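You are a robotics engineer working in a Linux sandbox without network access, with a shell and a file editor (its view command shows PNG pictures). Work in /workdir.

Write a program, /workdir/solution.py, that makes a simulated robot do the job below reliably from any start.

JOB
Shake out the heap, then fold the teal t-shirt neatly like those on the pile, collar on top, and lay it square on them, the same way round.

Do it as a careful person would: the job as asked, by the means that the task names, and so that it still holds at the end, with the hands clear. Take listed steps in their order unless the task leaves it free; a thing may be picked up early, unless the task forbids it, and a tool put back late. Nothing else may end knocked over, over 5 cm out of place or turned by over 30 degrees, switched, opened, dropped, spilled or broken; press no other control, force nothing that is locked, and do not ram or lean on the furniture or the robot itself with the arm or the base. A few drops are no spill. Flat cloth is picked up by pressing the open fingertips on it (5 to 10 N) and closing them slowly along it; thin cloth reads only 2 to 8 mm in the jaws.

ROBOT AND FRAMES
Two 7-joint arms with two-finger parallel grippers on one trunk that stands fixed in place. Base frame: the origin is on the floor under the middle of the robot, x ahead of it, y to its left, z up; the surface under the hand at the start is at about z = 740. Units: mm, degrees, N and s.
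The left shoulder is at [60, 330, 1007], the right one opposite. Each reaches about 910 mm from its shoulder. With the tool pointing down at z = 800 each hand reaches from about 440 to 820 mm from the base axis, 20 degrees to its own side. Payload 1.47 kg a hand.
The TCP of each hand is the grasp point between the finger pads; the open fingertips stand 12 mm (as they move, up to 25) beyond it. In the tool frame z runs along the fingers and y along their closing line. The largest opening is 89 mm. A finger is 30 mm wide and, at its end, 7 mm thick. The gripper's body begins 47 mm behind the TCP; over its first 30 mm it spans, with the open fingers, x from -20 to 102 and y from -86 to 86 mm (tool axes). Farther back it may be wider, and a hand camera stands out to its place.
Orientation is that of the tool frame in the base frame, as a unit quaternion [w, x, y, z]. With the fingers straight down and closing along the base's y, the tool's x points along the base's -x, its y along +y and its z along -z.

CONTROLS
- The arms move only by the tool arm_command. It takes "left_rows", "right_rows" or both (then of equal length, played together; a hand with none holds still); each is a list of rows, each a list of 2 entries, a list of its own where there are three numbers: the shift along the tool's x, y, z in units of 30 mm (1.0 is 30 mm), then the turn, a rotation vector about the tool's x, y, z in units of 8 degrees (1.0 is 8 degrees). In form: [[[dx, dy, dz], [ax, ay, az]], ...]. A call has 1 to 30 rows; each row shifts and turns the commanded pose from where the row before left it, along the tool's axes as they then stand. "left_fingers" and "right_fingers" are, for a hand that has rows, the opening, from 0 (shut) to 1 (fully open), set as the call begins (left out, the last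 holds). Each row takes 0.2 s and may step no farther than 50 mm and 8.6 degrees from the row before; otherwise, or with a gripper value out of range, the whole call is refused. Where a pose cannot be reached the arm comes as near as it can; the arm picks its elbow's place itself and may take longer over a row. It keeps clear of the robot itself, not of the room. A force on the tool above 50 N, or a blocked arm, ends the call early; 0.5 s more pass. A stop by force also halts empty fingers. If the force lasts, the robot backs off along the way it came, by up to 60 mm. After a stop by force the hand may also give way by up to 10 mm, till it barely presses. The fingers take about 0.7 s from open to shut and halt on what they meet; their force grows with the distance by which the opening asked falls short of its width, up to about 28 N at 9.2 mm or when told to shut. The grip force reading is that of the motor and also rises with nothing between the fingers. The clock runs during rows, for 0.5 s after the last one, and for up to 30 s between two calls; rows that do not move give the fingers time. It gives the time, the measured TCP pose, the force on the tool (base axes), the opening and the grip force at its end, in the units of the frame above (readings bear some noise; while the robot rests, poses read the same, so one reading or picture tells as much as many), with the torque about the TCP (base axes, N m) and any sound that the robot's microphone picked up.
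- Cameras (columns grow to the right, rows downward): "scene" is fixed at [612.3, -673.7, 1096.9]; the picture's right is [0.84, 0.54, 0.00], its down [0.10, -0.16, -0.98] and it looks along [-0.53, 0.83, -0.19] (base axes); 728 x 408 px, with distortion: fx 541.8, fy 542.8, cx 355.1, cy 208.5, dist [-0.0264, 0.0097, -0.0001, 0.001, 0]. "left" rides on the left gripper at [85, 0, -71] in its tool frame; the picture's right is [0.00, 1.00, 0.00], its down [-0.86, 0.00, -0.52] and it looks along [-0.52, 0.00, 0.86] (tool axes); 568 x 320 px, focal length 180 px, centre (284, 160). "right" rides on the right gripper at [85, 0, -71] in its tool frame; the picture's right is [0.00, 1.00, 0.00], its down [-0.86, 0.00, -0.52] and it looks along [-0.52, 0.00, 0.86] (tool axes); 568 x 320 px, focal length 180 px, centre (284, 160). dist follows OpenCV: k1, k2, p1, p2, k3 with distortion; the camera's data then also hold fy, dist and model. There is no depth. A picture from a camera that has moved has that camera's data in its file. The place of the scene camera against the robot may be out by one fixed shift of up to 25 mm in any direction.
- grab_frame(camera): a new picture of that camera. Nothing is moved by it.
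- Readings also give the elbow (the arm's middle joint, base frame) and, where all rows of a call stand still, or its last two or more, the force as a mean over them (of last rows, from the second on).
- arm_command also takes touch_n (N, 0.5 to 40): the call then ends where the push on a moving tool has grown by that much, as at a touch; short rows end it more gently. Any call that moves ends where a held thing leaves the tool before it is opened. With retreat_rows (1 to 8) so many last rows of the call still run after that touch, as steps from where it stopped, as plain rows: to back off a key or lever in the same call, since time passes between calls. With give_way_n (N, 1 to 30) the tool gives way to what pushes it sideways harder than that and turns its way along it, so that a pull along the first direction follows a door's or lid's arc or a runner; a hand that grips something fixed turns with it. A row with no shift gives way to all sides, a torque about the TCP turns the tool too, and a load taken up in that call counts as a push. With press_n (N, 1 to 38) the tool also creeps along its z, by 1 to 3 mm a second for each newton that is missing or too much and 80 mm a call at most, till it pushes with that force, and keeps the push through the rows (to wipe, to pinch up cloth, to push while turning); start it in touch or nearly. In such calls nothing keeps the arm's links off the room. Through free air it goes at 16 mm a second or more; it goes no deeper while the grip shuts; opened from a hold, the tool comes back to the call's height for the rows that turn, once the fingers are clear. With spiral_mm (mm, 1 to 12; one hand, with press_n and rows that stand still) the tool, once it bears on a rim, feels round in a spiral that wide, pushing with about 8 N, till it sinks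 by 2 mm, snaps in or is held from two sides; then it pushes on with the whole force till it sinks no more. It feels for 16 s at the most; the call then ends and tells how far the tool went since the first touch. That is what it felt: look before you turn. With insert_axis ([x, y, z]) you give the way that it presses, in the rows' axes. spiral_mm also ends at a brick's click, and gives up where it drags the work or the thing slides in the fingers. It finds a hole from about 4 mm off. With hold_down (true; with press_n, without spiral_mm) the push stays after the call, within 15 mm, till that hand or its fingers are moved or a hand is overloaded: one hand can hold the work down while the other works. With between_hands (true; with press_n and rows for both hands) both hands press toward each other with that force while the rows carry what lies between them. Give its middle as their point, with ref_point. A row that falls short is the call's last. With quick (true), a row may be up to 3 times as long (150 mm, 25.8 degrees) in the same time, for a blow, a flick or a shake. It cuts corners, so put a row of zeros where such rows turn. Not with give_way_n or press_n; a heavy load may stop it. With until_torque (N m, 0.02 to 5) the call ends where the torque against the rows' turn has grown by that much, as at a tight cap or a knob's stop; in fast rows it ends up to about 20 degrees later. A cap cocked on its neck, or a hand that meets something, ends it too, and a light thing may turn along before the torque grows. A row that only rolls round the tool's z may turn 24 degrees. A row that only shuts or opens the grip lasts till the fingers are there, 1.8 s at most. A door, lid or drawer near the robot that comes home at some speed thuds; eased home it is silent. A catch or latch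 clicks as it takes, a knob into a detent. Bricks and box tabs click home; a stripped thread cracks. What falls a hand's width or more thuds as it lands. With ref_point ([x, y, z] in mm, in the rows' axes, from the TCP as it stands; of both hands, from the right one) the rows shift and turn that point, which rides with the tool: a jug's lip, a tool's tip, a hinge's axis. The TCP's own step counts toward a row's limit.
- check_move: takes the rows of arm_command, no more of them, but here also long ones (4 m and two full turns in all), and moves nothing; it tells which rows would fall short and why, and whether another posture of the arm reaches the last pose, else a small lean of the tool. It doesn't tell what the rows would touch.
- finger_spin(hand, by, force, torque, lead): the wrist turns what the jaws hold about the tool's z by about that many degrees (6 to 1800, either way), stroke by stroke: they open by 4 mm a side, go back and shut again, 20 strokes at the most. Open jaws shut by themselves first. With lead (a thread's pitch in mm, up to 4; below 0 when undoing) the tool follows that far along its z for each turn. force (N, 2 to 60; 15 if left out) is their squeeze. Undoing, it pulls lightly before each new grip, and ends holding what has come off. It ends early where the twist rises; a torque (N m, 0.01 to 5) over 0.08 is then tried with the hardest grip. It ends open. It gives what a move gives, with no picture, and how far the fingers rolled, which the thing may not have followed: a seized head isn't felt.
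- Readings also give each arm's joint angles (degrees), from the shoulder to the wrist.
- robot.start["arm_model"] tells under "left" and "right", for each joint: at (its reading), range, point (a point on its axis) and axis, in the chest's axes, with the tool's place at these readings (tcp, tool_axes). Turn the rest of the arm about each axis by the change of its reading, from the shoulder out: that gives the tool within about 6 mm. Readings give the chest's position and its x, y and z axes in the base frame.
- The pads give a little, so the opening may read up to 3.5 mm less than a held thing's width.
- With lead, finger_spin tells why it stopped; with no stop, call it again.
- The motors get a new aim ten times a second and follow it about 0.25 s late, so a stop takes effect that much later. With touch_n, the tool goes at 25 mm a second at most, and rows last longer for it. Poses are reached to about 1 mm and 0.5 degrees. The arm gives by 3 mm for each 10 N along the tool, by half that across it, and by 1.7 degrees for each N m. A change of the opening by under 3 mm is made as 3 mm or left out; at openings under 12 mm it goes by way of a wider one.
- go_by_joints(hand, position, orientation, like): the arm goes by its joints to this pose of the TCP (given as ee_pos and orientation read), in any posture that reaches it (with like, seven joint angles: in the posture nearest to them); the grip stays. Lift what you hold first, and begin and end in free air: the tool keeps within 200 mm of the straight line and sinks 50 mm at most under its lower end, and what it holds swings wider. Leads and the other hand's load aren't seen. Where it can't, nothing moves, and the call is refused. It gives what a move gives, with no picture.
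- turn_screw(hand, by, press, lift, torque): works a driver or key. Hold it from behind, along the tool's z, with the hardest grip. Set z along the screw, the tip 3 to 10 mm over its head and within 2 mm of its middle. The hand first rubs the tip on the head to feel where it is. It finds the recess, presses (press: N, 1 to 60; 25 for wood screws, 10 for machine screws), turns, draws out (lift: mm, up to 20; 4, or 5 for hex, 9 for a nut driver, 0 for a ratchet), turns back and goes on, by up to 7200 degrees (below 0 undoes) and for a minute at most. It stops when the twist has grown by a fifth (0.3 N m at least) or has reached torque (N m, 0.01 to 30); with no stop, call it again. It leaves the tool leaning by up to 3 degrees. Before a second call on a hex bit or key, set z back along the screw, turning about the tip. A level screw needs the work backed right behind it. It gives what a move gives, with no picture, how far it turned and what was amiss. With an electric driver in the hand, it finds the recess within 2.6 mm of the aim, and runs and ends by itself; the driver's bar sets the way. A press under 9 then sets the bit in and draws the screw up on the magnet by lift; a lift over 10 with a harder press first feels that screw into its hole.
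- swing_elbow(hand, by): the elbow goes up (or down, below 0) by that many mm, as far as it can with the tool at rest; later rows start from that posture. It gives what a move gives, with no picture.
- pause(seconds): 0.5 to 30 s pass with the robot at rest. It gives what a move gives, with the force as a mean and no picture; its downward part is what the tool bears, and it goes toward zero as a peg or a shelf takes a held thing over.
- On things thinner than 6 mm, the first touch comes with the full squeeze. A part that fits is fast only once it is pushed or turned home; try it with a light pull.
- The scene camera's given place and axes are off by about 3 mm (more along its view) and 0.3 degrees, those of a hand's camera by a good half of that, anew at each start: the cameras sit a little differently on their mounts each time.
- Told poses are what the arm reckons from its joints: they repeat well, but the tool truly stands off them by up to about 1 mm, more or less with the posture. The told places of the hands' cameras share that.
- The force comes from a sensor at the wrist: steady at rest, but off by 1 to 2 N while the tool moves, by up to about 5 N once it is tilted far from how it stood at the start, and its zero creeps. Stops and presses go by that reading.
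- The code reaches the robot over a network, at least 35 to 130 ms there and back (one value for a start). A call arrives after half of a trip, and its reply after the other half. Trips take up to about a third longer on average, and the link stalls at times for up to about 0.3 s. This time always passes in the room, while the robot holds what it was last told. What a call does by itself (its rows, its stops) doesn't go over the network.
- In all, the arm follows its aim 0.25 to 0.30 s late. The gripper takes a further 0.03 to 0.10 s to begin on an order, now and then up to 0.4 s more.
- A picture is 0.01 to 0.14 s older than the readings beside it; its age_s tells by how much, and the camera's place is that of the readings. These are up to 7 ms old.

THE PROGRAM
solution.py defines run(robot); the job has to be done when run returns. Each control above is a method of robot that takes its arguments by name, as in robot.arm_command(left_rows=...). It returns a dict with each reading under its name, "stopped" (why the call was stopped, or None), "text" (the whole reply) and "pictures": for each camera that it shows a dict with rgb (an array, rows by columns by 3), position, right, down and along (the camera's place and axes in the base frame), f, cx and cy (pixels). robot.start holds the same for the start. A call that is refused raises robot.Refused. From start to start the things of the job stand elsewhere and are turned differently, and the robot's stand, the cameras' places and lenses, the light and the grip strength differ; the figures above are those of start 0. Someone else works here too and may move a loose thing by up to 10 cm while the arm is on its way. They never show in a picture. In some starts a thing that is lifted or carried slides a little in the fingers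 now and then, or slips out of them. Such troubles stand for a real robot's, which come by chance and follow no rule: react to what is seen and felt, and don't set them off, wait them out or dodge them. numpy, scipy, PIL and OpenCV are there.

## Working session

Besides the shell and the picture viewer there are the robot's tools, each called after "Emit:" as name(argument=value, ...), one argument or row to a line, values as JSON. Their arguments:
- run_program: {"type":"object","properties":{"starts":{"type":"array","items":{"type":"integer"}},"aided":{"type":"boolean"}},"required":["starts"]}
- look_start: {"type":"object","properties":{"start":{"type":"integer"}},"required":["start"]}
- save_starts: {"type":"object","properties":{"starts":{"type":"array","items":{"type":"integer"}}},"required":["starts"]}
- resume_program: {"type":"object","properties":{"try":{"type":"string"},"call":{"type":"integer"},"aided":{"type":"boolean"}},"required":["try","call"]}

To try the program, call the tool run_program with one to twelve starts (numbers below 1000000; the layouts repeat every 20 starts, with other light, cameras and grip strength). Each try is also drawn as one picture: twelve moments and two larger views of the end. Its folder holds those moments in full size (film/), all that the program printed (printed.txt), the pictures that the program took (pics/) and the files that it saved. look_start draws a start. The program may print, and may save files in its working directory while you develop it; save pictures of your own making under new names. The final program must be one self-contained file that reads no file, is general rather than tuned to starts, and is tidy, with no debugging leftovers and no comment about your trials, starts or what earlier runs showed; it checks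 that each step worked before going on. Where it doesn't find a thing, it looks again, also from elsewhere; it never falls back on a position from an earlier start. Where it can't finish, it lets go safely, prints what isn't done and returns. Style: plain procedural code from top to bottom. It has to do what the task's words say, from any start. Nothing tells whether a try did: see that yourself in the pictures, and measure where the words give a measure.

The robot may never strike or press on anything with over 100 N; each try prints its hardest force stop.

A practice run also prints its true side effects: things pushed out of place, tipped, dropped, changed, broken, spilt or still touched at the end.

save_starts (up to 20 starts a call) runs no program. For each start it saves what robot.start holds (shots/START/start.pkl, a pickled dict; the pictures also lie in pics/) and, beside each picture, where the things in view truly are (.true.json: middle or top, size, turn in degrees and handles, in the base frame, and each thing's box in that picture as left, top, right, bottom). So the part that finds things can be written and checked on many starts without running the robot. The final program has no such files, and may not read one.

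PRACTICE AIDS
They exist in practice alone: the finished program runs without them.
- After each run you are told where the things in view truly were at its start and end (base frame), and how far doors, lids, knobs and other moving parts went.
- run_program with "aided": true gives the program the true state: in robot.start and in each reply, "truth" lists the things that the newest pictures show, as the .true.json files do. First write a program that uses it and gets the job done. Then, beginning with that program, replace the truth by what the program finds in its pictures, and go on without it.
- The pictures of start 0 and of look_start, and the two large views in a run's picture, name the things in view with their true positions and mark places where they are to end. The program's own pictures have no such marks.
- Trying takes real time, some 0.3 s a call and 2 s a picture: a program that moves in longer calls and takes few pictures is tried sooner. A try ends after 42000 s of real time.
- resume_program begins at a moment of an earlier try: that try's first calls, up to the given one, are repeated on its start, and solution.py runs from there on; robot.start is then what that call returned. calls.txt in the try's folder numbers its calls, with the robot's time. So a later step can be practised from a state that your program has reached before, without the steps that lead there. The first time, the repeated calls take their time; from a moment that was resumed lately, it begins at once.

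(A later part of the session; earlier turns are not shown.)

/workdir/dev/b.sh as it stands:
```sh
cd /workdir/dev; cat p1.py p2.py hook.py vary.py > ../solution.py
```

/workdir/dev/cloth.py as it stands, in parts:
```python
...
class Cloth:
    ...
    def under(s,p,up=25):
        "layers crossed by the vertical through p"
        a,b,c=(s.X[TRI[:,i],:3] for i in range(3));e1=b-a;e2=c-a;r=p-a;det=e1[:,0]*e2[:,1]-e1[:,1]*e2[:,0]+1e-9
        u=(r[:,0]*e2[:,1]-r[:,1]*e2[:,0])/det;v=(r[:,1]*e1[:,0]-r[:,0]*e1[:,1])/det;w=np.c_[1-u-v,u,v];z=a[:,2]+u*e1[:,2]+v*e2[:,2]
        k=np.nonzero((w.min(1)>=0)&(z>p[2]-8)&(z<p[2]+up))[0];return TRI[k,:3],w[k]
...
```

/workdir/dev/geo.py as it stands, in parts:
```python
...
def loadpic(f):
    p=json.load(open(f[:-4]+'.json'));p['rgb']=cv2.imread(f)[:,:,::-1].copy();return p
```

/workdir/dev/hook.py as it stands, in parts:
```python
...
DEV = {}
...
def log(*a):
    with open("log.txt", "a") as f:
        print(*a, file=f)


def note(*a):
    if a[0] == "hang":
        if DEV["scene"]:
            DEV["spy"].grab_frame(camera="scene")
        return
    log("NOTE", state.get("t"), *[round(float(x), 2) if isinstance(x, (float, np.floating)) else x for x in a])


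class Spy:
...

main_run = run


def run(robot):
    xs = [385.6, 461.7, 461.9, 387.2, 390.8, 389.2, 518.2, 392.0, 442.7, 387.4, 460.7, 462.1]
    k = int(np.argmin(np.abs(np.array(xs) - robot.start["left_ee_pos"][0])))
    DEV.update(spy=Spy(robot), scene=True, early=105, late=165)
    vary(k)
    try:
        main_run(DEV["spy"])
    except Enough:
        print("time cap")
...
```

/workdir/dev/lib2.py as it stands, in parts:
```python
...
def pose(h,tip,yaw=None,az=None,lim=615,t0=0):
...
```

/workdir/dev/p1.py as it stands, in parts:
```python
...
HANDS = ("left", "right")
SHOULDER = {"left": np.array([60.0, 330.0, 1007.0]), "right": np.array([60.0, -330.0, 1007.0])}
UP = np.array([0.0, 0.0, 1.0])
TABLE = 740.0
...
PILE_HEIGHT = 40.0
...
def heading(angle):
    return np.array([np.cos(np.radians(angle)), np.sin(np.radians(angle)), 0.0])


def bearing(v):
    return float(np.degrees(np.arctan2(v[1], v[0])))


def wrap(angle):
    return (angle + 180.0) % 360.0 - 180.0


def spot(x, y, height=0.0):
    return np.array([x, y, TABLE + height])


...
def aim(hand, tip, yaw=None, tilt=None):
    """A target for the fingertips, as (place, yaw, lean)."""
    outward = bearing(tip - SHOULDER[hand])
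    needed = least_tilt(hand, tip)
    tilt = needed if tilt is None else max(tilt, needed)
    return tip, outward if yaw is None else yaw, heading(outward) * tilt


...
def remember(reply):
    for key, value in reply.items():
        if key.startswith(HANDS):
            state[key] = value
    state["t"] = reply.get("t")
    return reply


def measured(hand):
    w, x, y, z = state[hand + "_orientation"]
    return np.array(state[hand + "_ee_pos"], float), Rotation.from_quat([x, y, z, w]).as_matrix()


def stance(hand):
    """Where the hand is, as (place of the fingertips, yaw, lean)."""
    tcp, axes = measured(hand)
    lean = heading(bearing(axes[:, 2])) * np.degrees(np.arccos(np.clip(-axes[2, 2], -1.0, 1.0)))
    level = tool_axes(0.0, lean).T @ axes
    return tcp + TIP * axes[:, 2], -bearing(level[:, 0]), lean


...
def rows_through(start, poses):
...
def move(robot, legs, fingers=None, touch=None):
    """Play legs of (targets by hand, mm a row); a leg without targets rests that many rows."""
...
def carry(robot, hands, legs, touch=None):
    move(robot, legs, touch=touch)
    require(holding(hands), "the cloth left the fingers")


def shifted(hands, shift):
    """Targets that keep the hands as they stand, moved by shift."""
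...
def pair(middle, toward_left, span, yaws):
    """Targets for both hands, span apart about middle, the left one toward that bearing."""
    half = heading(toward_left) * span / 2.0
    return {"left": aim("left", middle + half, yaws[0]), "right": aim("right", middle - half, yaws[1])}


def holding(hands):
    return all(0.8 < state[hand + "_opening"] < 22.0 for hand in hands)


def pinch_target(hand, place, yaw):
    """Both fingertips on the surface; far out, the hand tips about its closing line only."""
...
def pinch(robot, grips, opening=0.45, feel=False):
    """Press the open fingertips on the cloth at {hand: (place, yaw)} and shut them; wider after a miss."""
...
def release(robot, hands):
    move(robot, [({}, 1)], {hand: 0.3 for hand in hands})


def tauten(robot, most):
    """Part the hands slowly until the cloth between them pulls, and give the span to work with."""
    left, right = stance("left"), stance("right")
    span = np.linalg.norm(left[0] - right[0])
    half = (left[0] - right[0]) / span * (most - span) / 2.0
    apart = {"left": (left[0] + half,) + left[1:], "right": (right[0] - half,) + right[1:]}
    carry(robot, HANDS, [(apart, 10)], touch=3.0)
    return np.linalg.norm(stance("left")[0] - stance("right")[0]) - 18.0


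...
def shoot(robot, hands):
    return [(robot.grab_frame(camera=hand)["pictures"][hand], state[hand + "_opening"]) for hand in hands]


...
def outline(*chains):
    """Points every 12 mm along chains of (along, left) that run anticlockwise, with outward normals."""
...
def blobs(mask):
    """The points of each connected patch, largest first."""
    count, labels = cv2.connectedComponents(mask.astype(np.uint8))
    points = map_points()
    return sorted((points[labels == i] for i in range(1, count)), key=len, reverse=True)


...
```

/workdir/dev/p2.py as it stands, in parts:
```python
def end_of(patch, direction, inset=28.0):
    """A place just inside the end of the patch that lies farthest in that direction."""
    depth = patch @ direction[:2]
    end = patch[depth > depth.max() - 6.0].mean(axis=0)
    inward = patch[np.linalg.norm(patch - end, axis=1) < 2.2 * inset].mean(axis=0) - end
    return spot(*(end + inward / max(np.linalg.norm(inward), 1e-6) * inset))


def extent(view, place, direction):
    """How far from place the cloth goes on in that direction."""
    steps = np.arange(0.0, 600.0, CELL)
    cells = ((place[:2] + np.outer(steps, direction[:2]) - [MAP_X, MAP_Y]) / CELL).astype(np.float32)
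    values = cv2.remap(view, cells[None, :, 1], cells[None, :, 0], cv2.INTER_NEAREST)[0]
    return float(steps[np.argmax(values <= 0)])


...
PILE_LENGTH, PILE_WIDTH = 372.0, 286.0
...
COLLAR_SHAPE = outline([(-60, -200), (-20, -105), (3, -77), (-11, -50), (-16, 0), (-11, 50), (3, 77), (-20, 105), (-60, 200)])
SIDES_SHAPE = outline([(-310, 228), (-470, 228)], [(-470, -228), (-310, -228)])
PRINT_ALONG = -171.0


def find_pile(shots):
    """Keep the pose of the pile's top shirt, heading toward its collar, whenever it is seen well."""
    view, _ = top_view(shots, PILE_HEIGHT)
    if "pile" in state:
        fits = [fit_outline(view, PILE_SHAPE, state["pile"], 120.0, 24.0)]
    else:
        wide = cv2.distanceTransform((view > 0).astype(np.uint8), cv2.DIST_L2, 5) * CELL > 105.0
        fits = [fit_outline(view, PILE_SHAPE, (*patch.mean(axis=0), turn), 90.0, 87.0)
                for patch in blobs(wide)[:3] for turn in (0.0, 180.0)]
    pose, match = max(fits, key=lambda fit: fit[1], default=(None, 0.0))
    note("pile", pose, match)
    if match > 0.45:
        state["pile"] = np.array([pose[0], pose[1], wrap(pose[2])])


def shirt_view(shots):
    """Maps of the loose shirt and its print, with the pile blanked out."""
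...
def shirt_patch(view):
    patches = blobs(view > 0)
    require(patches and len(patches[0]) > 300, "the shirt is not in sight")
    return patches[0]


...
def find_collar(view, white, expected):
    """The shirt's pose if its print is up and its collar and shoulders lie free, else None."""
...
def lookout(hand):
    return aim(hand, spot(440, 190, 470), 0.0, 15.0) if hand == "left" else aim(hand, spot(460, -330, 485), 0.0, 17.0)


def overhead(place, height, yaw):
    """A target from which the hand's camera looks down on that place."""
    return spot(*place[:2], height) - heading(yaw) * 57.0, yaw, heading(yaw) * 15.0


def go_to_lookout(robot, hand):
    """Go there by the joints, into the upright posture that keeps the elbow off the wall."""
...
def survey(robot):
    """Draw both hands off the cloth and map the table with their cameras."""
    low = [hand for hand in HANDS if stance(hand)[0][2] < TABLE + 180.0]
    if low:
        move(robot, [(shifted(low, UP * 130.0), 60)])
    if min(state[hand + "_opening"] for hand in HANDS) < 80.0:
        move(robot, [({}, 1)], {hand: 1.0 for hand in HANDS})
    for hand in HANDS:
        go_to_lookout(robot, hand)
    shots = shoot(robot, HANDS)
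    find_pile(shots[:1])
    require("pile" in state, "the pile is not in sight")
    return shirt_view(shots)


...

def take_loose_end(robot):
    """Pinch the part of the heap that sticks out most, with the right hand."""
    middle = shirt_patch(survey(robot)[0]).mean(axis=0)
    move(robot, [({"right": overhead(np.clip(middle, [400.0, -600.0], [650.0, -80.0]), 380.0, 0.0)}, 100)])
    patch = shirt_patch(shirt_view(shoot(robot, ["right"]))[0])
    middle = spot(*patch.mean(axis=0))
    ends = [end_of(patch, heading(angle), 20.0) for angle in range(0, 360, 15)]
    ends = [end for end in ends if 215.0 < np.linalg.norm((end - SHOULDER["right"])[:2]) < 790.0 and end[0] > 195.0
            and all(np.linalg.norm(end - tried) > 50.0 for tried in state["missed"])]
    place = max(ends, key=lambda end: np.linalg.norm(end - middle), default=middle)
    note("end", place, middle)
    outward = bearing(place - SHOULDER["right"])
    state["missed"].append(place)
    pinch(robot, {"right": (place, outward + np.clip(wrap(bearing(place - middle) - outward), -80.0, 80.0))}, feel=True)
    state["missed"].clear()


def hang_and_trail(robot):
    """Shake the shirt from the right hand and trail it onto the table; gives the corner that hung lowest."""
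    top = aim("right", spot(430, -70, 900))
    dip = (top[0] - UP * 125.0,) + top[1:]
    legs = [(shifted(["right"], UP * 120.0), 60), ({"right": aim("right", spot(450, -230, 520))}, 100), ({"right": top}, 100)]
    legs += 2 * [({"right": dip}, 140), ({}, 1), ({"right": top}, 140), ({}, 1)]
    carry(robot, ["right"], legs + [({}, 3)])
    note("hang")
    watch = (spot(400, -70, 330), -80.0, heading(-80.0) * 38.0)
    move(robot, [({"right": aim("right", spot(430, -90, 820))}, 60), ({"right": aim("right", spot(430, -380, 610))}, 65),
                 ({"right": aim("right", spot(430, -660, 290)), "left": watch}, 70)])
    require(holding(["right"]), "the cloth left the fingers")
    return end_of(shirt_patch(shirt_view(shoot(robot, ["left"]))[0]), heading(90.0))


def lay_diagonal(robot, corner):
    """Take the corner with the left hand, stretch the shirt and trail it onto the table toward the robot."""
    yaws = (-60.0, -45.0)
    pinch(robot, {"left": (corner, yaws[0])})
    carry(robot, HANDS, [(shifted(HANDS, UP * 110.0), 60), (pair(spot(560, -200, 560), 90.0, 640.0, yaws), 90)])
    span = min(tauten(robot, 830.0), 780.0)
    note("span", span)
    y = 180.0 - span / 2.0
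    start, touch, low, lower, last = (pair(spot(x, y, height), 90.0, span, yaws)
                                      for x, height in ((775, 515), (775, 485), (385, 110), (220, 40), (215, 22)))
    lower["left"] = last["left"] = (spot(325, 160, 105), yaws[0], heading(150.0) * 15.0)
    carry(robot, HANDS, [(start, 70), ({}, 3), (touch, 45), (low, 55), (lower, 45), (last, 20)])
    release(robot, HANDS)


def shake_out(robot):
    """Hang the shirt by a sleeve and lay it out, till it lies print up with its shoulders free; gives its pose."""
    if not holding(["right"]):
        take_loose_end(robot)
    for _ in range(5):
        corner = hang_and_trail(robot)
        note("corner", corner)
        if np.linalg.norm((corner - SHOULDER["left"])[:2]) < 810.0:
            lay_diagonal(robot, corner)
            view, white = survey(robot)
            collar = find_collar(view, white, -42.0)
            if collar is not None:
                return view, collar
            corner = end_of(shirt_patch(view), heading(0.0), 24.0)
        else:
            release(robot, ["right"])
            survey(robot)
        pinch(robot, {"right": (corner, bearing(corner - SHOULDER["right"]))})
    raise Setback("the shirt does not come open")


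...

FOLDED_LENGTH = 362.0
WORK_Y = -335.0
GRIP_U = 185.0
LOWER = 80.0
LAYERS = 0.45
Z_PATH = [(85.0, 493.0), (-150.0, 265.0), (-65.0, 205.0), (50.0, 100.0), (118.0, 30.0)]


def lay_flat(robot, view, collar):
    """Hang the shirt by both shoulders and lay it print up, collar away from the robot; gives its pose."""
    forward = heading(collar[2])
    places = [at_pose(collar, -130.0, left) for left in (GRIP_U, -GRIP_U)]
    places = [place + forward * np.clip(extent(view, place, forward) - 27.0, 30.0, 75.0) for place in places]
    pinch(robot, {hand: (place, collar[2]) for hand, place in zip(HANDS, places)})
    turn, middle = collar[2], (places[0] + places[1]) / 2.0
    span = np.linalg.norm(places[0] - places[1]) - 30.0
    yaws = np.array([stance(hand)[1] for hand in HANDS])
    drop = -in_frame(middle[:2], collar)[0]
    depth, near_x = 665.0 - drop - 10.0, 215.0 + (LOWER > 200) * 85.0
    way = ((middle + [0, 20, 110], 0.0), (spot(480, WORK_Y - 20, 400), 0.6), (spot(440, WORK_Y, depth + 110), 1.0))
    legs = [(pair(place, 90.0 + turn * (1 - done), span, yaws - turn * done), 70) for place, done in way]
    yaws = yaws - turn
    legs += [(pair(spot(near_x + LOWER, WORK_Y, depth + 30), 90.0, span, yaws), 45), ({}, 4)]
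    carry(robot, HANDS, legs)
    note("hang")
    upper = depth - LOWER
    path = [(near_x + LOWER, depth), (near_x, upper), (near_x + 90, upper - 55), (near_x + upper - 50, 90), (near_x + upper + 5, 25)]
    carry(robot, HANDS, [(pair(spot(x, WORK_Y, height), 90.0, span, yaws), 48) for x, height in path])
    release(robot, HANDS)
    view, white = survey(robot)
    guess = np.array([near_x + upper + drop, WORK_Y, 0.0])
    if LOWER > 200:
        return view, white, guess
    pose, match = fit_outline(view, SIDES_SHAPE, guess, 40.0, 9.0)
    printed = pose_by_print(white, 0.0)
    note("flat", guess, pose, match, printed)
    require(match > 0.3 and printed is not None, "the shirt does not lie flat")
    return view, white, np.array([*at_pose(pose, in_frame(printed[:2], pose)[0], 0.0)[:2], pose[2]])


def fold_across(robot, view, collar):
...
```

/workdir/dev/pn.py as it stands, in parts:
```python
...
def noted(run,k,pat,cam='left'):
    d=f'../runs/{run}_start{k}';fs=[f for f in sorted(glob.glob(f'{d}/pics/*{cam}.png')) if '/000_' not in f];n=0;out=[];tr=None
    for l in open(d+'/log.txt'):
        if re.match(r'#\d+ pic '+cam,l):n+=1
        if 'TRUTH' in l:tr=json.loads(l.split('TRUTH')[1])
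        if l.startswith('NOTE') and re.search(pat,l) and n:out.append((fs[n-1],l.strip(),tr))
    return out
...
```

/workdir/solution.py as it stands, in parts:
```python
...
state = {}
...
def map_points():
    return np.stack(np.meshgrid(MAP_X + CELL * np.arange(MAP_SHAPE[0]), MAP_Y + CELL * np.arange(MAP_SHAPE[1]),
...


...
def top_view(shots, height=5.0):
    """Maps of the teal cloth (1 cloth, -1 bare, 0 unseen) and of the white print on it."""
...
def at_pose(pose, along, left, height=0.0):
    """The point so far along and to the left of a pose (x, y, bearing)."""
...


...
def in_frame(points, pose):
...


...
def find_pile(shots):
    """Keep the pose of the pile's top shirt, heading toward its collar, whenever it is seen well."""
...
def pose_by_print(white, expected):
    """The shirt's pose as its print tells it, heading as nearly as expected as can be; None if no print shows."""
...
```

View /workdir/v/a.png

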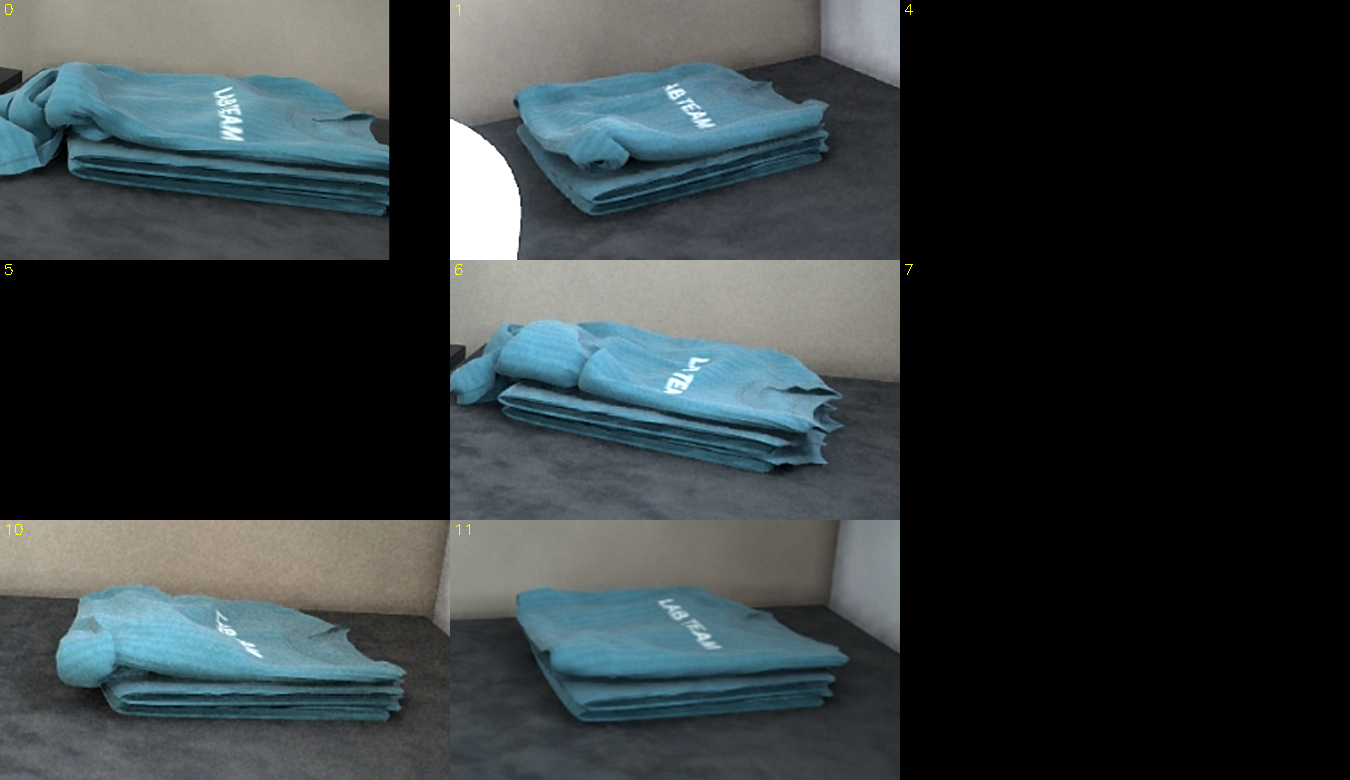

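```bash
cd /workdir/dev; cat > tQ.py <<'EOF'
import sys;sys.path.insert(0,'/workdir')
import solution as S,numpy as np,re,glob
from pn import noted,loadpic
S.note=lambda *a:None
turn={0:18,1:0,2:8,3:16,4:3,5:-15,6:-10,7:8,8:14,9:-11,10:10,11:5}
o=[]
for k in range(12):
    p=loadpic(sorted(glob.glob(f'../runs/008_start{k}/pics/*left.png'))[1])
    for key in('position','right','down','along'):p[key]=np.array(p[key])
    v,w=S.top_view([(p,88.8)],40.0);S.state.clear();S.find_pile([(p,88.8)]);P=S.state['pile']
    loc=S.in_frame(S.map_points(),P);w&=(abs(loc[...,0])<100)&(abs(loc[...,1])<120)
    q=S.pose_by_print(w,P[2]);c=S.in_frame(S.at_pose(q,-171,0)[:2],P);o.append([q[2]-turn[k],P[2]-turn[k],*c])
print(np.array(o),np.mean(o,0),np.std(o,0))
EOF
python tQ.py; sed -n 1,200p sim.py | grep -n "def \|class " ; cat tS.py
```

```text
[[ 0.3  0.   6.5 -2.6]
 [ 0.1 -0.8  5.9 -3.7]
 [ 0.2 -0.5  7.  -2.8]
 [ 0.6 -0.2  6.1 -3.5]
 [-0.1 -0.8  7.8 -1.3]
 [ 0.8  0.   6.4 -2.9]
 [ 0.8  0.2  6.  -4.6]
 [ 1.3  0.2  6.9 -4.5]
 [ 0.5 -0.5  6.4 -3.1]
 [-0.1 -0.2  4.1 -3.8]
 [ 0.4 -0.2  5.7 -3.8]
 [ 0.7 -0.5  7.5 -1.8]] [ 0.5 -0.3  6.4 -3.2] [0.4 0.3 0.9 1. ]
9:def tipz(op):return 24.6 if op<50 else 24.6-(op-50)/39*12.6
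10:def spheres(h,q,op):
20:def heap(seed,c):
33:class Sim:
34:    class Refused(Exception):pass
35:    def __init__(s,k,flat=None,verbose=True,**kw):
48:    def say(s,*a):
51:    def rep(s,stop=None):
57:    def catch(s,h):
67:    def relink(s):
70:    def tick(s,pose):
87:    def check(s,hs):
98:    def go_by_joints(s,hand,position,orientation,like=None):
101:    def pause(s,seconds):
104:    def arm_command(s,left_rows=None,right_rows=None,left_fingers=None,right_fingers=None,quick=False,touch_n=None,press_n=None):
143:    def frame(s):s.film.append((s.calls,s.t,s.c.X.copy(),dict(s.pose),s.still))
144:    def picture(s,h):
156:    def grab_frame(s,camera):
159:    def where(s,u,h):
161:    def sheet(s,f,frames=None,cols=5,side=True):
175:    def score(s):
179:def flatshirt(x,y,az,up=1):
from sim import *
import os;k=int(sys.argv[1]);os.makedirs(f'/tmp/s{k}',exist_ok=True);os.chdir(f'/tmp/s{k}')
if os.path.exists('log.txt'):os.remove('log.txt')
import solution
r=Sim(k,flat=flatshirt(540,-700,90,int(sys.argv[2]) if len(sys.argv)>2 else 1));pic=r.picture;r.picture=lambda c:pic('left' if c=='scene' else c)
def first(robot):
    S=solution;v,_=S.survey(robot);S.pinch(robot,{'right':(S.end_of(S.shirt_patch(v),S.heading(160),20),0.)},feel=True)
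solution.take_loose_end=first
solution.run(r);print(r.score());r.sheet(f'/workdir/v/d{k}.png',cols=6)
```

```bash
cd /workdir/dev; cp p2.py p2_008.py; cp p1.py p1_008.py; python - <<'EOF'
s=open('p2.py').read()
def rep(a,b):
    global s
    assert s.count(a)==1,a
    s=s.replace(a,b)
rep('''SIDES_SHAPE = outline([(-310, 228), (-470, 228)], [(-470, -228), (-310, -228)])\n''','')
rep('''    if match > 0.45:
        state["pile"] = np.array([pose[0], pose[1], wrap(pose[2])])
''','''    if match > 0.45:
        state["pile"] = np.array([pose[0], pose[1], wrap(pose[2])])
    return match > 0.45
''')
rep('''    find_pile(shots[:1])
    require("pile" in state, "the pile is not in sight")
    return shirt_view(shots)
''','''    if not find_pile(shots[:1]):
        move(robot, [({"left": overhead((560.0, 150.0), 440.0, -20.0)}, 80)])
        shots += shoot(robot, ["left"])
        find_pile(shots[2:])
        go_to_lookout(robot, "left")
    require("pile" in state, "the pile is not in sight")
    return shirt_view(shots)
''')
a=s.index('def take_loose_end');b=s.index('def hang_and_trail')
s=s[:a]+'''def take_loose_end(robot):
    """Pinch a loose end with the right hand: the right sleeve if the print tells it, else what sticks out most."""
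    view, white = survey(robot)
    patches, collar = blobs(view > 0), pose_by_print(white, 0.0)
    for middle in [patch.mean(axis=0) for patch in patches[:1]] + [(450.0, -550.0), (450.0, -100.0), (650.0, -330.0)]:
        move(robot, [({"right": overhead(np.clip(middle, [400.0, -600.0], [650.0, -80.0]), 380.0, 0.0)}, 100)])
        view, _ = shirt_view(shoot(robot, ["right"]))
        if (view > 0).sum() > 1500:
            break
    patch = shirt_patch(view)
    middle = spot(*patch.mean(axis=0))
    ends = [end_of(patch, heading(angle), 20.0) for angle in range(0, 360, 15)]
    ends = [end for end in ends if 215.0 < np.linalg.norm((end - SHOULDER["right"])[:2]) < 790.0 and end[0] > 195.0
            and all(np.linalg.norm(end - missed) > 50.0 for missed in state["missed"])]
    require(ends, "no end of the shirt is within reach")
    if collar is not None and len(patch) > 12000:
        place = min(ends, key=lambda end: np.linalg.norm(end - at_pose(collar, *SLEEVE_TIP)))
    else:
        place = max(ends, key=lambda end: np.linalg.norm(end - middle))
    note("end", place, middle)
    outward = bearing(place - SHOULDER["right"])
    state["missed"].append(place)
    pinch(robot, {"right": (place, outward + np.clip(wrap(bearing(place - middle) - outward), -150.0, 150.0))}, feel=True)
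    state["missed"].clear()


def take_off_pile(robot):
    """Pinch the shirt that lies badly on the pile by its right shoulder and bring it over the free table."""
    survey(robot)
    state["on pile"] = False
    pinch(robot, {"right": (at_pose(state["pile"], 125.0, -85.0, PILE_HEIGHT), state["pile"][2])}, 0.6, feel=True)
    carry(robot, ["right"], [(shifted(["right"], UP * 120.0 - heading(90.0) * 60.0), 50), ({"right": aim("right", spot(480, -200, 420))}, 70)])


'''+s[b:]
rep('PRINT_ALONG = -171.0\n','PRINT_ALONG = -171.0\nSLEEVE_TIP = (-172.0, -365.0)\n')
rep('''top = aim("right", spot(430, -70, 900))''','''top = aim("right", spot(430, -60, 900))''')
rep('''    move(robot, [({"right": aim("right", spot(430, -90, 820))}, 60), ({"right": aim("right", spot(430, -380, 610))}, 65),
                 ({"right": aim("right", spot(430, -660, 290)), "left": watch}, 70)])
    require(holding(["right"]), "the cloth left the fingers")
''','''    carry(robot, ["right"], [({"right": aim("right", spot(430, -60, 830))}, 60), ({"right": aim("right", spot(430, -380, 615))}, 65),
                             ({"right": aim("right", spot(430, -TRAIL[0], TRAIL[1])), "left": watch}, 65)])
''')
rep('''def shake_out(robot):
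    """Hang the shirt by a sleeve and lay it out, till it lies print up with its shoulders free; gives its pose."""
    if not holding(["right"]):
        take_loose_end(robot)
''','''def shake_out(robot):
    """Hang the shirt by a sleeve and lay it out, till it lies print up with its shoulders free; gives its pose."""
    if state["on pile"] and not holding(["right"]):
        take_off_pile(robot)
    elif not holding(["right"]):
        take_loose_end(robot)
    state["on pile"] = False
''')
rep('span = min(tauten(robot, 830.0), 780.0)','span = min(tauten(robot, 830.0) - 18.0, 780.0)')
a=s.index('FOLDED_LENGTH = 362.0')
s=s[:a]+'''FOLDED_LENGTH = 362.0
WORK_Y = -335.0
TRAIL = (690.0, 400.0)
FAR_GRIP = -120.0
EASE = 8.0
# The hands' way over the pile, as (to the left of its middle, height, turn): to the right till the right side lies
# under, then to the left so that the other side trails under too.
Z_PATH = [(30.0, 470.0, 0.0), (-160.0, 282.0, 6.0), (-75.0, 215.0, 4.0), (42.0, 85.0, 1.0), (110.0, 25.0, 0.0)]


def lay_flat(robot, view, collar):
    """Hang the shirt by both shoulders and lay it print up, collar away from the robot; gives its pose."""
    forward = heading(collar[2])
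    places = [at_pose(collar, -130.0, left) for left in (185.0, -185.0)]
    places = [place + forward * np.clip(extent(view, place, forward) - 27.0, 30.0, 75.0) for place in places]
    pinch(robot, {hand: (place, collar[2]) for hand, place in zip(HANDS, places)})
    turn, middle = collar[2], (places[0] + places[1]) / 2.0
    span = np.linalg.norm(places[0] - places[1]) - 30.0
    yaws = np.array([stance(hand)[1] for hand in HANDS])
    hang = 655.0 + in_frame(middle[:2], collar)[0]
    way = ((middle + [0, 20, 110], 0.0), (spot(480, WORK_Y - 20, 400), 0.6), (spot(440, WORK_Y, hang + 110), 1.0),
           (spot(295, WORK_Y, hang + 30), 1.0))
    legs = [(pair(place, 90.0 + turn * (1 - done), span, yaws - turn * done), 65) for place, done in way]
    carry(robot, HANDS, legs + [({}, 4)])
    note("hang")
    path = [(295, hang), (215, hang - 80), (305, hang - 135), (hang + 85, 90), (hang + 140, 25)]
    carry(robot, HANDS, [(pair(spot(x, WORK_Y, height), 90.0, span, yaws - turn), 48) for x, height in path])
    release(robot, HANDS)
    view, white = survey(robot)
    collar = pose_by_print(white, 0.0)
    note("flat", collar)
    require(collar is not None and abs(collar[2]) < 15.0, "the shirt does not lie flat")
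    return view, collar


def fold_across(robot, view, collar):
    """Lift the shirt by its middle and trail it onto the table, the lower half under the upper."""
    middle, left = at_pose(collar, -FOLDED_LENGTH, 0.0), heading(collar[2] + 90.0)
    widths = [extent(view, middle, way) for way in (left, -left)]
    note("across", widths)
    require(min(widths) > 150.0, "the shirt does not lie flat")
    places = [middle + way * min(width - 28.0, 215.0) for way, width in zip((left, -left), widths)]
    pinch(robot, {hand: (place, collar[2] - 90.0) for hand, place in zip(HANDS, places)})
    span, middle = np.linalg.norm(places[0] - places[1]) - 4.0, (places[0] + places[1]) / 2.0
    yaws, fold_x = (-90.0, -90.0), 305.0
    carry(robot, HANDS, [(pair(middle + UP * 100.0, collar[2] + 90.0, span, yaws), 50), (pair(spot(500, WORK_Y, 390), 90.0, span, yaws), 70)])
    note("span", span)
    span = tauten(robot, span + 45.0) - EASE
    note("span", span)
    far_x = fold_x + FOLDED_LENGTH + 45.0
    start, touch, low, lower, last = (pair(spot(x, WORK_Y, height), 90.0, span, yaws) for x, height in (
        (far_x, 375.0), (far_x, 345.0), (fold_x + 110.0, 85.0), (fold_x + 8.0, 30.0), (fold_x, 16.0)))
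    carry(robot, HANDS, [(start, 48), ({}, 4), (touch, 45), (low, 48), (lower, 40), (last, 20)])
    release(robot, HANDS)


def measure_halved(robot):
    """The pose of the shirt that is folded across, set square to its fold, and its length."""
    view, white = survey(robot)
    collar = find_collar(view, white, 0.0)
    require(collar is not None, "the collar does not lie free")
    lefts = np.linspace(-140.0, 140.0, 9)
    lengths = [250.0 + extent(view, at_pose(collar, -250.0, left), heading(collar[2] + 180.0)) for left in lefts]
    slope, length = np.polyfit(lefts, lengths, 1)
    skew = np.degrees(np.arctan(slope))
    note("halved", collar, length, skew, lengths)
    require(abs(length - FOLDED_LENGTH - 3.0) < 17.0 and abs(skew) < 7.0, "the first fold is crooked")
    return collar + [0.0, 0.0, 0.8 * skew], length


def side_pair(pose, along, span, left, height, turn=0.0):
    """Targets on a line along the pose, the left hand toward the collar; both lean away from the wall."""
    far, near = (at_pose(pose, along, left, height) + heading(pose[2] + turn) * side * span / 2.0 for side in (1, -1))
    tip, yaw, lean = aim("left", far, pose[2])
    return {"left": (tip, yaw, lean + heading(90.0) * np.clip((far[1] - 365.0) * 0.5, 0.0, 25.0)),
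            "right": aim("right", near, pose[2] + 180.0, np.clip(near[1] * 0.14, 0.0, 42.0))}


def fold_sides_onto_pile(robot, collar, length):
    """Hang the shirt by its left fold line and lay it on the pile, so that both sides go under."""
    far, near, fold_line = FAR_GRIP, 34.0 - length, 139.0
    pinch(robot, {"left": (at_pose(collar, far, fold_line), collar[2]),
                  "right": (at_pose(collar, near, fold_line), collar[2] + 180.0)}, 0.6)
    span, middle, pile = far - near - 3.0, (far + near) / 2.0, state["pile"]
    along = middle + length / 2.0
    carry(robot, HANDS, [(side_pair(collar, middle, span, 70.0, 200.0), 70), (side_pair(collar, middle, span, fold_line, 545.0), 70)])
    state["on pile"] = True
    carry(robot, HANDS, [(side_pair(pile, along, span, Z_PATH[0][0], PILE_HEIGHT + 495.0), 48), ({}, 5)])
    note("hang")
    carry(robot, HANDS, [(side_pair(pile, along, span, left, PILE_HEIGHT + height, turn), 40) for left, height, turn in Z_PATH])
    release(robot, HANDS)
    move(robot, [(shifted(HANDS, UP * 80.0), 40), (side_pair(pile, along, span, -100.0, 250.0), 80)])
    move(robot, [({"right": aim("right", spot(380, -120, 300))}, 110)])


def check_on_pile(robot):
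    """Look down on the pile: the print must be where the others have it, and nothing may jut out."""
    pile = state["pile"]
    move(robot, [({"right": lookout("right"), "left": overhead(pile, 350.0, pile[2])}, 110)], {hand: 1.0 for hand in HANDS})
    view, white = top_view(shoot(robot, ["left"]), PILE_HEIGHT + 18.0)
    note("laid", pile)
    note("hang")
    collar = pose_by_print(white, pile[2])
    require(collar is not None, "the print does not show on the pile")
    offset = in_frame(at_pose(collar, PRINT_ALONG, 0.0)[:2], pile) - [8.0, 0.0]
    note("print", offset, collar[2] - pile[2])
    require(np.abs(offset).max() < 22.0 and abs(collar[2] - pile[2]) < 8.0, "the shirt does not lie square on the pile")
    for turn, half, reach in ((90.0, PILE_WIDTH / 2, (-150, 125)), (-90.0, PILE_WIDTH / 2, (-150, 125)),
                              (180.0, PILE_LENGTH / 2, (-125, 125)), (0.0, PILE_LENGTH / 2, (-125, 125))):
        starts = [at_pose(pile, *((step, 0.0) if turn % 180.0 else (0.0, step))) for step in np.linspace(*reach, 21)]
        edge = np.array([extent(view, place, heading(pile[2] + turn)) for place in starts])
        note("edge", turn, edge.astype(int))
        require(edge.max() < half + 22.0 and (turn == 0.0 or edge.max() - np.median(edge) < 17.0), "some of the shirt juts out")


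# -------------------------------------------------------------------- job

def clear_left_hand(robot):
    """After a setback: leave the shirt in the right hand, or else on the free part of the table."""
    if holding(["left"]) and not holding(["right"]):
        move(robot, [(shifted(HANDS, UP * 60.0), 60), ({"right": aim("right", spot(330, -620, 450))}, 80)])
        move(robot, [({"left": aim("left", spot(450, 50, 750))}, 70), ({"left": aim("left", spot(450, -80, 750))}, 70),
                     ({"left": aim("left", spot(420, -280, 100))}, 70)])
        state["on pile"] = False
    release(robot, ["left"])
    if holding(["right"]):
        move(robot, [({"right": aim("right", spot(450, -330, max(stance("right")[0][2] - TABLE, 300.0)))}, 80)])
        move(robot, [(shifted(["left"], UP * 90.0), 60)], {"left": 1.0})
        go_to_lookout(robot, "left")


def let_go(robot):
    """Lower whatever is still held onto the table and draw both hands off."""
    clear_left_hand(robot)
    if holding(["right"]):
        move(robot, [({"right": aim("right", spot(450, -330, 150))}, 60)])
        release(robot, ["right"])
    survey(robot)


def run(robot):
    remember(robot.start)
    state.update({"missed": [], "on pile": False})
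    troubles = []
    while len(troubles) < 6 and state["t"] < 600.0:
        try:
            if troubles:
                print("Starting over:", troubles[-1])
                clear_left_hand(robot)
            view, collar = shake_out(robot)
            view, collar = lay_flat(robot, view, collar)
            fold_across(robot, view, collar)
            collar, length = measure_halved(robot)
            fold_sides_onto_pile(robot, collar, length)
            check_on_pile(robot)
            print("The shirt lies folded on the pile.")
            return
        except (Setback, robot.Refused) as trouble:
            troubles.append(str(trouble))
            note("setback", str(trouble))
    print("Not done: the shirt is not folded neatly on the pile;", troubles[-1])
    try:
        let_go(robot)
    except (Setback, robot.Refused) as trouble:
        print("The hands could not be drawn off:", trouble)
'''
open('p2.py','w').write(s)
s=open('p1.py').read()
rep('''and give the span to work with."""''','''and give their span."""''')
rep('''stance("right")[0]) - 18.0''','''stance("right")[0])''')
rep('''    state["t"] = reply.get("t")\n''','''    state["t"] = reply["t"]\n''')
open('p1.py','w').write(s)
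s=open('hook.py').read()
rep('''main_run = run
''','''main_run = run
SOFT = ()
hard_require = require


def require(condition, trouble):
    if trouble in SOFT and not condition:
        log("NOTE", state.get("t"), "SOFT", trouble); print("soft:", trouble)
        return
    hard_require(condition, trouble)
''')
open('hook.py','w').write(s)
EOF
cat > vary.py <<'EOF'


def vary(k):
    global FAR_GRIP, EASE, Z_PATH, TRAIL, SOFT
    SOFT = ("the first fold is crooked", "the shirt does not lie square on the pile", "some of the shirt juts out")
    FAR_GRIP = [-115.0, -135.0][k // 2 % 2]
    EASE = [6.0, 14.0][k // 6]
    x0, s0 = [(-160.0, 282.0), (-175.0, 267.0)][(k + k // 4) % 2]
    turn = [0.0, 5.0, 9.0][k % 3]
    rest = [[(-75.0, 215.0), (42.0, 85.0), (110.0, 25.0)], [(-80.0, 185.0), (25.0, 65.0), (114.0, 25.0)]][k % 2]
    Z_PATH = [(30.0, 470.0, 0.0), (x0, s0, turn)] + [(x, h, turn * f) for (x, h), f in zip(rest, (0.7, 0.2, 0.0))]
    log("vary", k, FAR_GRIP, EASE, Z_PATH)
EOF
sh b.sh; timeout 500 python tS.py 9 -1 | tail -12; grep NOTE /tmp/s9/log.txt | cut -c1-200
```

```text
   pinch left layers [2, 2, 2, 2] uv [-202.  305.]
   pinch right layers [2, 2, 2, 2] uv [197. 300.]
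   pinch left layers [6, 4, 4, 4] uv [[-210, 0], [-210, 30], [-210, 60], [-180, 30], [-180, 540], [-180, 570], [-150, 30], [-150, 60], [-120, 30], [-120, 60], [-120, 540]]
   pinch right layers [4, 4, 4, 2] uv [[-180, 240], [-180, 270], [-180, 300], [-180, 330], [-120, 240], [-120, 270], [-120, 300], [-120, 330]]
   !! call 44 {'arm-arm': -16} {'left': [6.0, 1.0, 0.0, 60.0, 0.0, 110.0, -5.0], 'right': [63.0, 16.0, 9.0, 61.0, -4.0, 59.0, -97.0]}
   !! call 45 {'arm-arm': -22, 'right j6': -5} {'left': [1.0, 9.0, -5.0, 131.0, 1.0, 40.0, -16.0], 'right': [69.0, 48.0, 1.0, 91.0, -11.0, -1.0, -89.0]}
   !! call 46 {'right j6': -5} {'left': [1.0, 9.0, -5.0, 131.0, 1.0, 40.0, -16.0], 'right': [69.0, 48.0, 1.0, 91.0, -11.0, -1.0, -89.0]}
   !! call 47 {'right j6': -5} {'left': [14.0, -6.0, 9.0, 116.0, 1.0, 70.0, 11.0], 'right': [56.0, -3.0, 12.0, 123.0, 1.0, 33.0, -101.0]}
soft: some of the shirt juts out
soft: some of the shirt juts out
The shirt lies folded on the pile.
{'collar': -7, 'fold': 8, 'left': 40, 'right': -37, 'neck': -2, 'up': True, 'top': 55, 'low': -15}
NOTE 7.2 pile [429.  263.4 -11.2] 0.92
NOTE 24.1 corner [ 411.9 -221.8  740. ]
NOTE 34.3 span 737.61
NOTE 50.8 pile [429.  263.4 -11.2] 0.92
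NOTE 50.8 collar [ 552.1 -448.2  -46.1] [ 550.1 -438.2  -45.3] 0.94
NOTE 77.2 pile [429.  263.4 -11.2] 0.92
NOTE 77.2 flat [ 811.8 -336.3   -0.6]
NOTE 77.2 across [225.0, 222.0]
NOTE 84.8 span 387.0
NOTE 86.0 span 406.4
NOTE 102.6 pile [429.  263.4 -11.2] 0.92
NOTE 102.6 collar [ 637.9 -333.9   -0.3] [ 627.9 -327.9   -1.8] 0.82
NOTE 102.6 halved [ 627.9 -327.9   -1.8] 357.33 1.47 [352.0, 355.0, 355.0, 358.0, 358.0, 358.0, 361.0, 361.0, 358.0]
NOTE 127.8 laid [429.  263.4 -11.2]
NOTE 127.8 print [12.7 -8.5] 1.65
NOTE 127.8 edge 90.0 [162 180 180 180 180 180 183 180 180 177 177 171 171 168 171 168 165 165 171 174 150]
NOTE 127.8 SOFT some of the shirt juts out
NOTE 127.8 edge -90.0 [168 171 177 177 177 174 174 174 177 174 171 174 177 174 174 183 183 177 168 159 150]
NOTE 127.8 SOFT some of the shirt juts out
NOTE 127.8 edge 180.0 [177 180 180 177 177 180 177 177 174 177 174 177 177 177 174 174 174 174 171 171 171]
NOTE 127.8 edge 0.0 [141 147 153 165 174 171 168 165 168 165 162 162 162 162 162 165 168 165 153 150 144]
```

```bash
cd /workdir/dev; cat > tV.py <<'EOF'
import sys;sys.path.insert(0,'/workdir')
import solution as S,numpy as np,re,glob
from pn import noted,loadpic
S.log=lambda *a:print(*a[2:]);S.DEV['scene']=0;S.move=lambda *a,**k:None
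S.SOFT=("the first fold is crooked", "the shirt does not lie square on the pile", "some of the shirt juts out")
for k in sys.argv[2].split(','):
    for f,l,tr in noted(sys.argv[1],k,'laid'):
        p=loadpic(f);print('==',k)
        for key in('position','right','down','along'):p[key]=np.array(p[key])
        S.state['pile']=np.array([float(x) for x in re.findall(r'-?\d+\.?\d*',l.split('[')[1].split(']')[0])])
        S.shoot=lambda *a:[(p,88.8)];S.check_on_pile(None)
EOF
python tV.py 008 1,4,7,11 | grep -v soft:
cat > armonly.py <<'EOF'


def run(robot):
    DEV.update(spy=Spy(robot), scene=False, early=999, late=999)
    robot = DEV["spy"]
    remember(robot.start); state.update({"missed": [], "on pile": False})
    try:
        view, _ = survey(robot)
        for place in (spot(258, -191, 170),):
            out = bearing(place - SHOULDER["right"]); t = pinch_target("right", place - UP * 170, out - 150)
            move(robot, [({"right": (t[0] + UP * 300,) + t[1:]}, 110), ({"right": (t[0] + UP * 170,) + t[1:]}, 60)])
            p, R = measured("right")
            log("CHECK", robot.r.check_move(right_rows=rows_through((p, R), [(p - UP * 170 * i / 5, R) for i in range(1, 6)]))["text"][:600])
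            move(robot, [({"right": aim("right", spot(450, -230, 520))}, 100)])
        survey(robot)
        collar, length, pile = np.array([660.0, -330, 2]), 362.0, state["pile"]
        for far in (-135.0,):
            span, middle = far + 328 - 3, (far - 328) / 2; along = middle + 181
            move(robot, [(side_pair(collar, middle, span, 70.0, 220.0), 110), (side_pair(collar, middle, span, 139, 545.0), 70)], {"left": 0, "right": 0})
            move(robot, [(side_pair(pile, along, span, Z_PATH[0][0], PILE_HEIGHT + 495.0), 48), ({}, 2)])
            for left, height, turn in Z_PATH:
                move(robot, [(side_pair(pile, along, span, left, PILE_HEIGHT + height, turn), 40)])
            move(robot, [(shifted(HANDS, UP * 80.0), 40), (side_pair(pile, along, span, -100.0, 250.0), 80)])
            move(robot, [({"right": aim("right", spot(380, -120, 300))}, 110)])
            move(robot, [({"right": lookout("right"), "left": overhead(pile, 350.0, pile[2])}, 110)], {hand: 1.0 for hand in HANDS})
    except Exception:
        log(traceback.format_exc()); print(traceback.format_exc()[-200:])
EOF
cat p1.py p2.py hook.py armonly.py > ../solution.py
```

```text
== 1
laid [486.8 238.6  -0.8]
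print [2.3 1.4] -2.68
edge 90.0 [150 147 150 150 150 147 144 144 141 141 141 144 147 150 147 150 150 150 150 147 144]
edge -90.0 [129 129 129 129 129 126 126 129 129 129 129 132 129 129 132 132 129 129 132 132 129]
edge 180.0 [ 60 159 171 183 183 183 183 183 183 180 180 177 177 174 177 177 174 174 174 177 177]
edge 0.0 [132 150 159 171 174 168 165 162 159 159 159 159 159 162 168 171 171 159 156 153 147]
== 4
laid [551.6 218.8   2.2]
print [ 2.1 -2.9] -1.29
edge 90.0 [150 147 150 147 150 150 150 150 150 147 147 147 147 147 147 147 147 144 141 138 138]
edge -90.0 [132 132 129 132 132 129 129 129 129 132 132 132 132 132 132 132 132 132 132 132 132]
edge 180.0 [162 162 168 183 189 189 189 183 183 180 177 177 180 177 177 180 180 180 180 174 177]
edge 0.0 [147 168 174 177 168 168 165 162 162 159 159 162 162 171 174 174 162 156 150 147 141]
== 7
laid [535.1 220.7   8.2]
print [ 12.2 -11.7] -3.19
edge 90.0 [141 141 144 147 144 147 147 147 147 147 153 153 153 156 159 162 168 165 162 162 156]
SOFT some of the shirt juts out
edge -90.0 [129 132 129 129 129 132 135 129 132 132 132 132 135 132 135 138 135 135 135 135 135]
edge 180.0 [159 210 225 225 225 216 210 207 204 198 195 192 192 186 186 183 183 183 180 186 189]
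SOFT some of the shirt juts out
edge 0.0 [159 165 168 180 177 174 171 171 171 171 171 174 174 180 186 186 177 171 165 162 153]
== 11
laid [542.7 251.9   4.5]
print [13.8 15.1] 2.01
edge 90.0 [174 174 174 177 177 171 168 165 159 165 165 165 168 165 171 171 168 168 171 168 168]
SOFT some of the shirt juts out
edge -90.0 [129 132 132 129 129 126 126 129 129 126 129 129 129 132 129 132 129 129 132 132 129]
edge 180.0 [ 75 162 162 186 198 198 195 192 192 189 186 189 186 186 186 183 183 183 183 183 183]
edge 0.0 [138 171 177 177 180 189 189 183 180 177 171 171 168 168 171 171 174 183 174 162 156]
```

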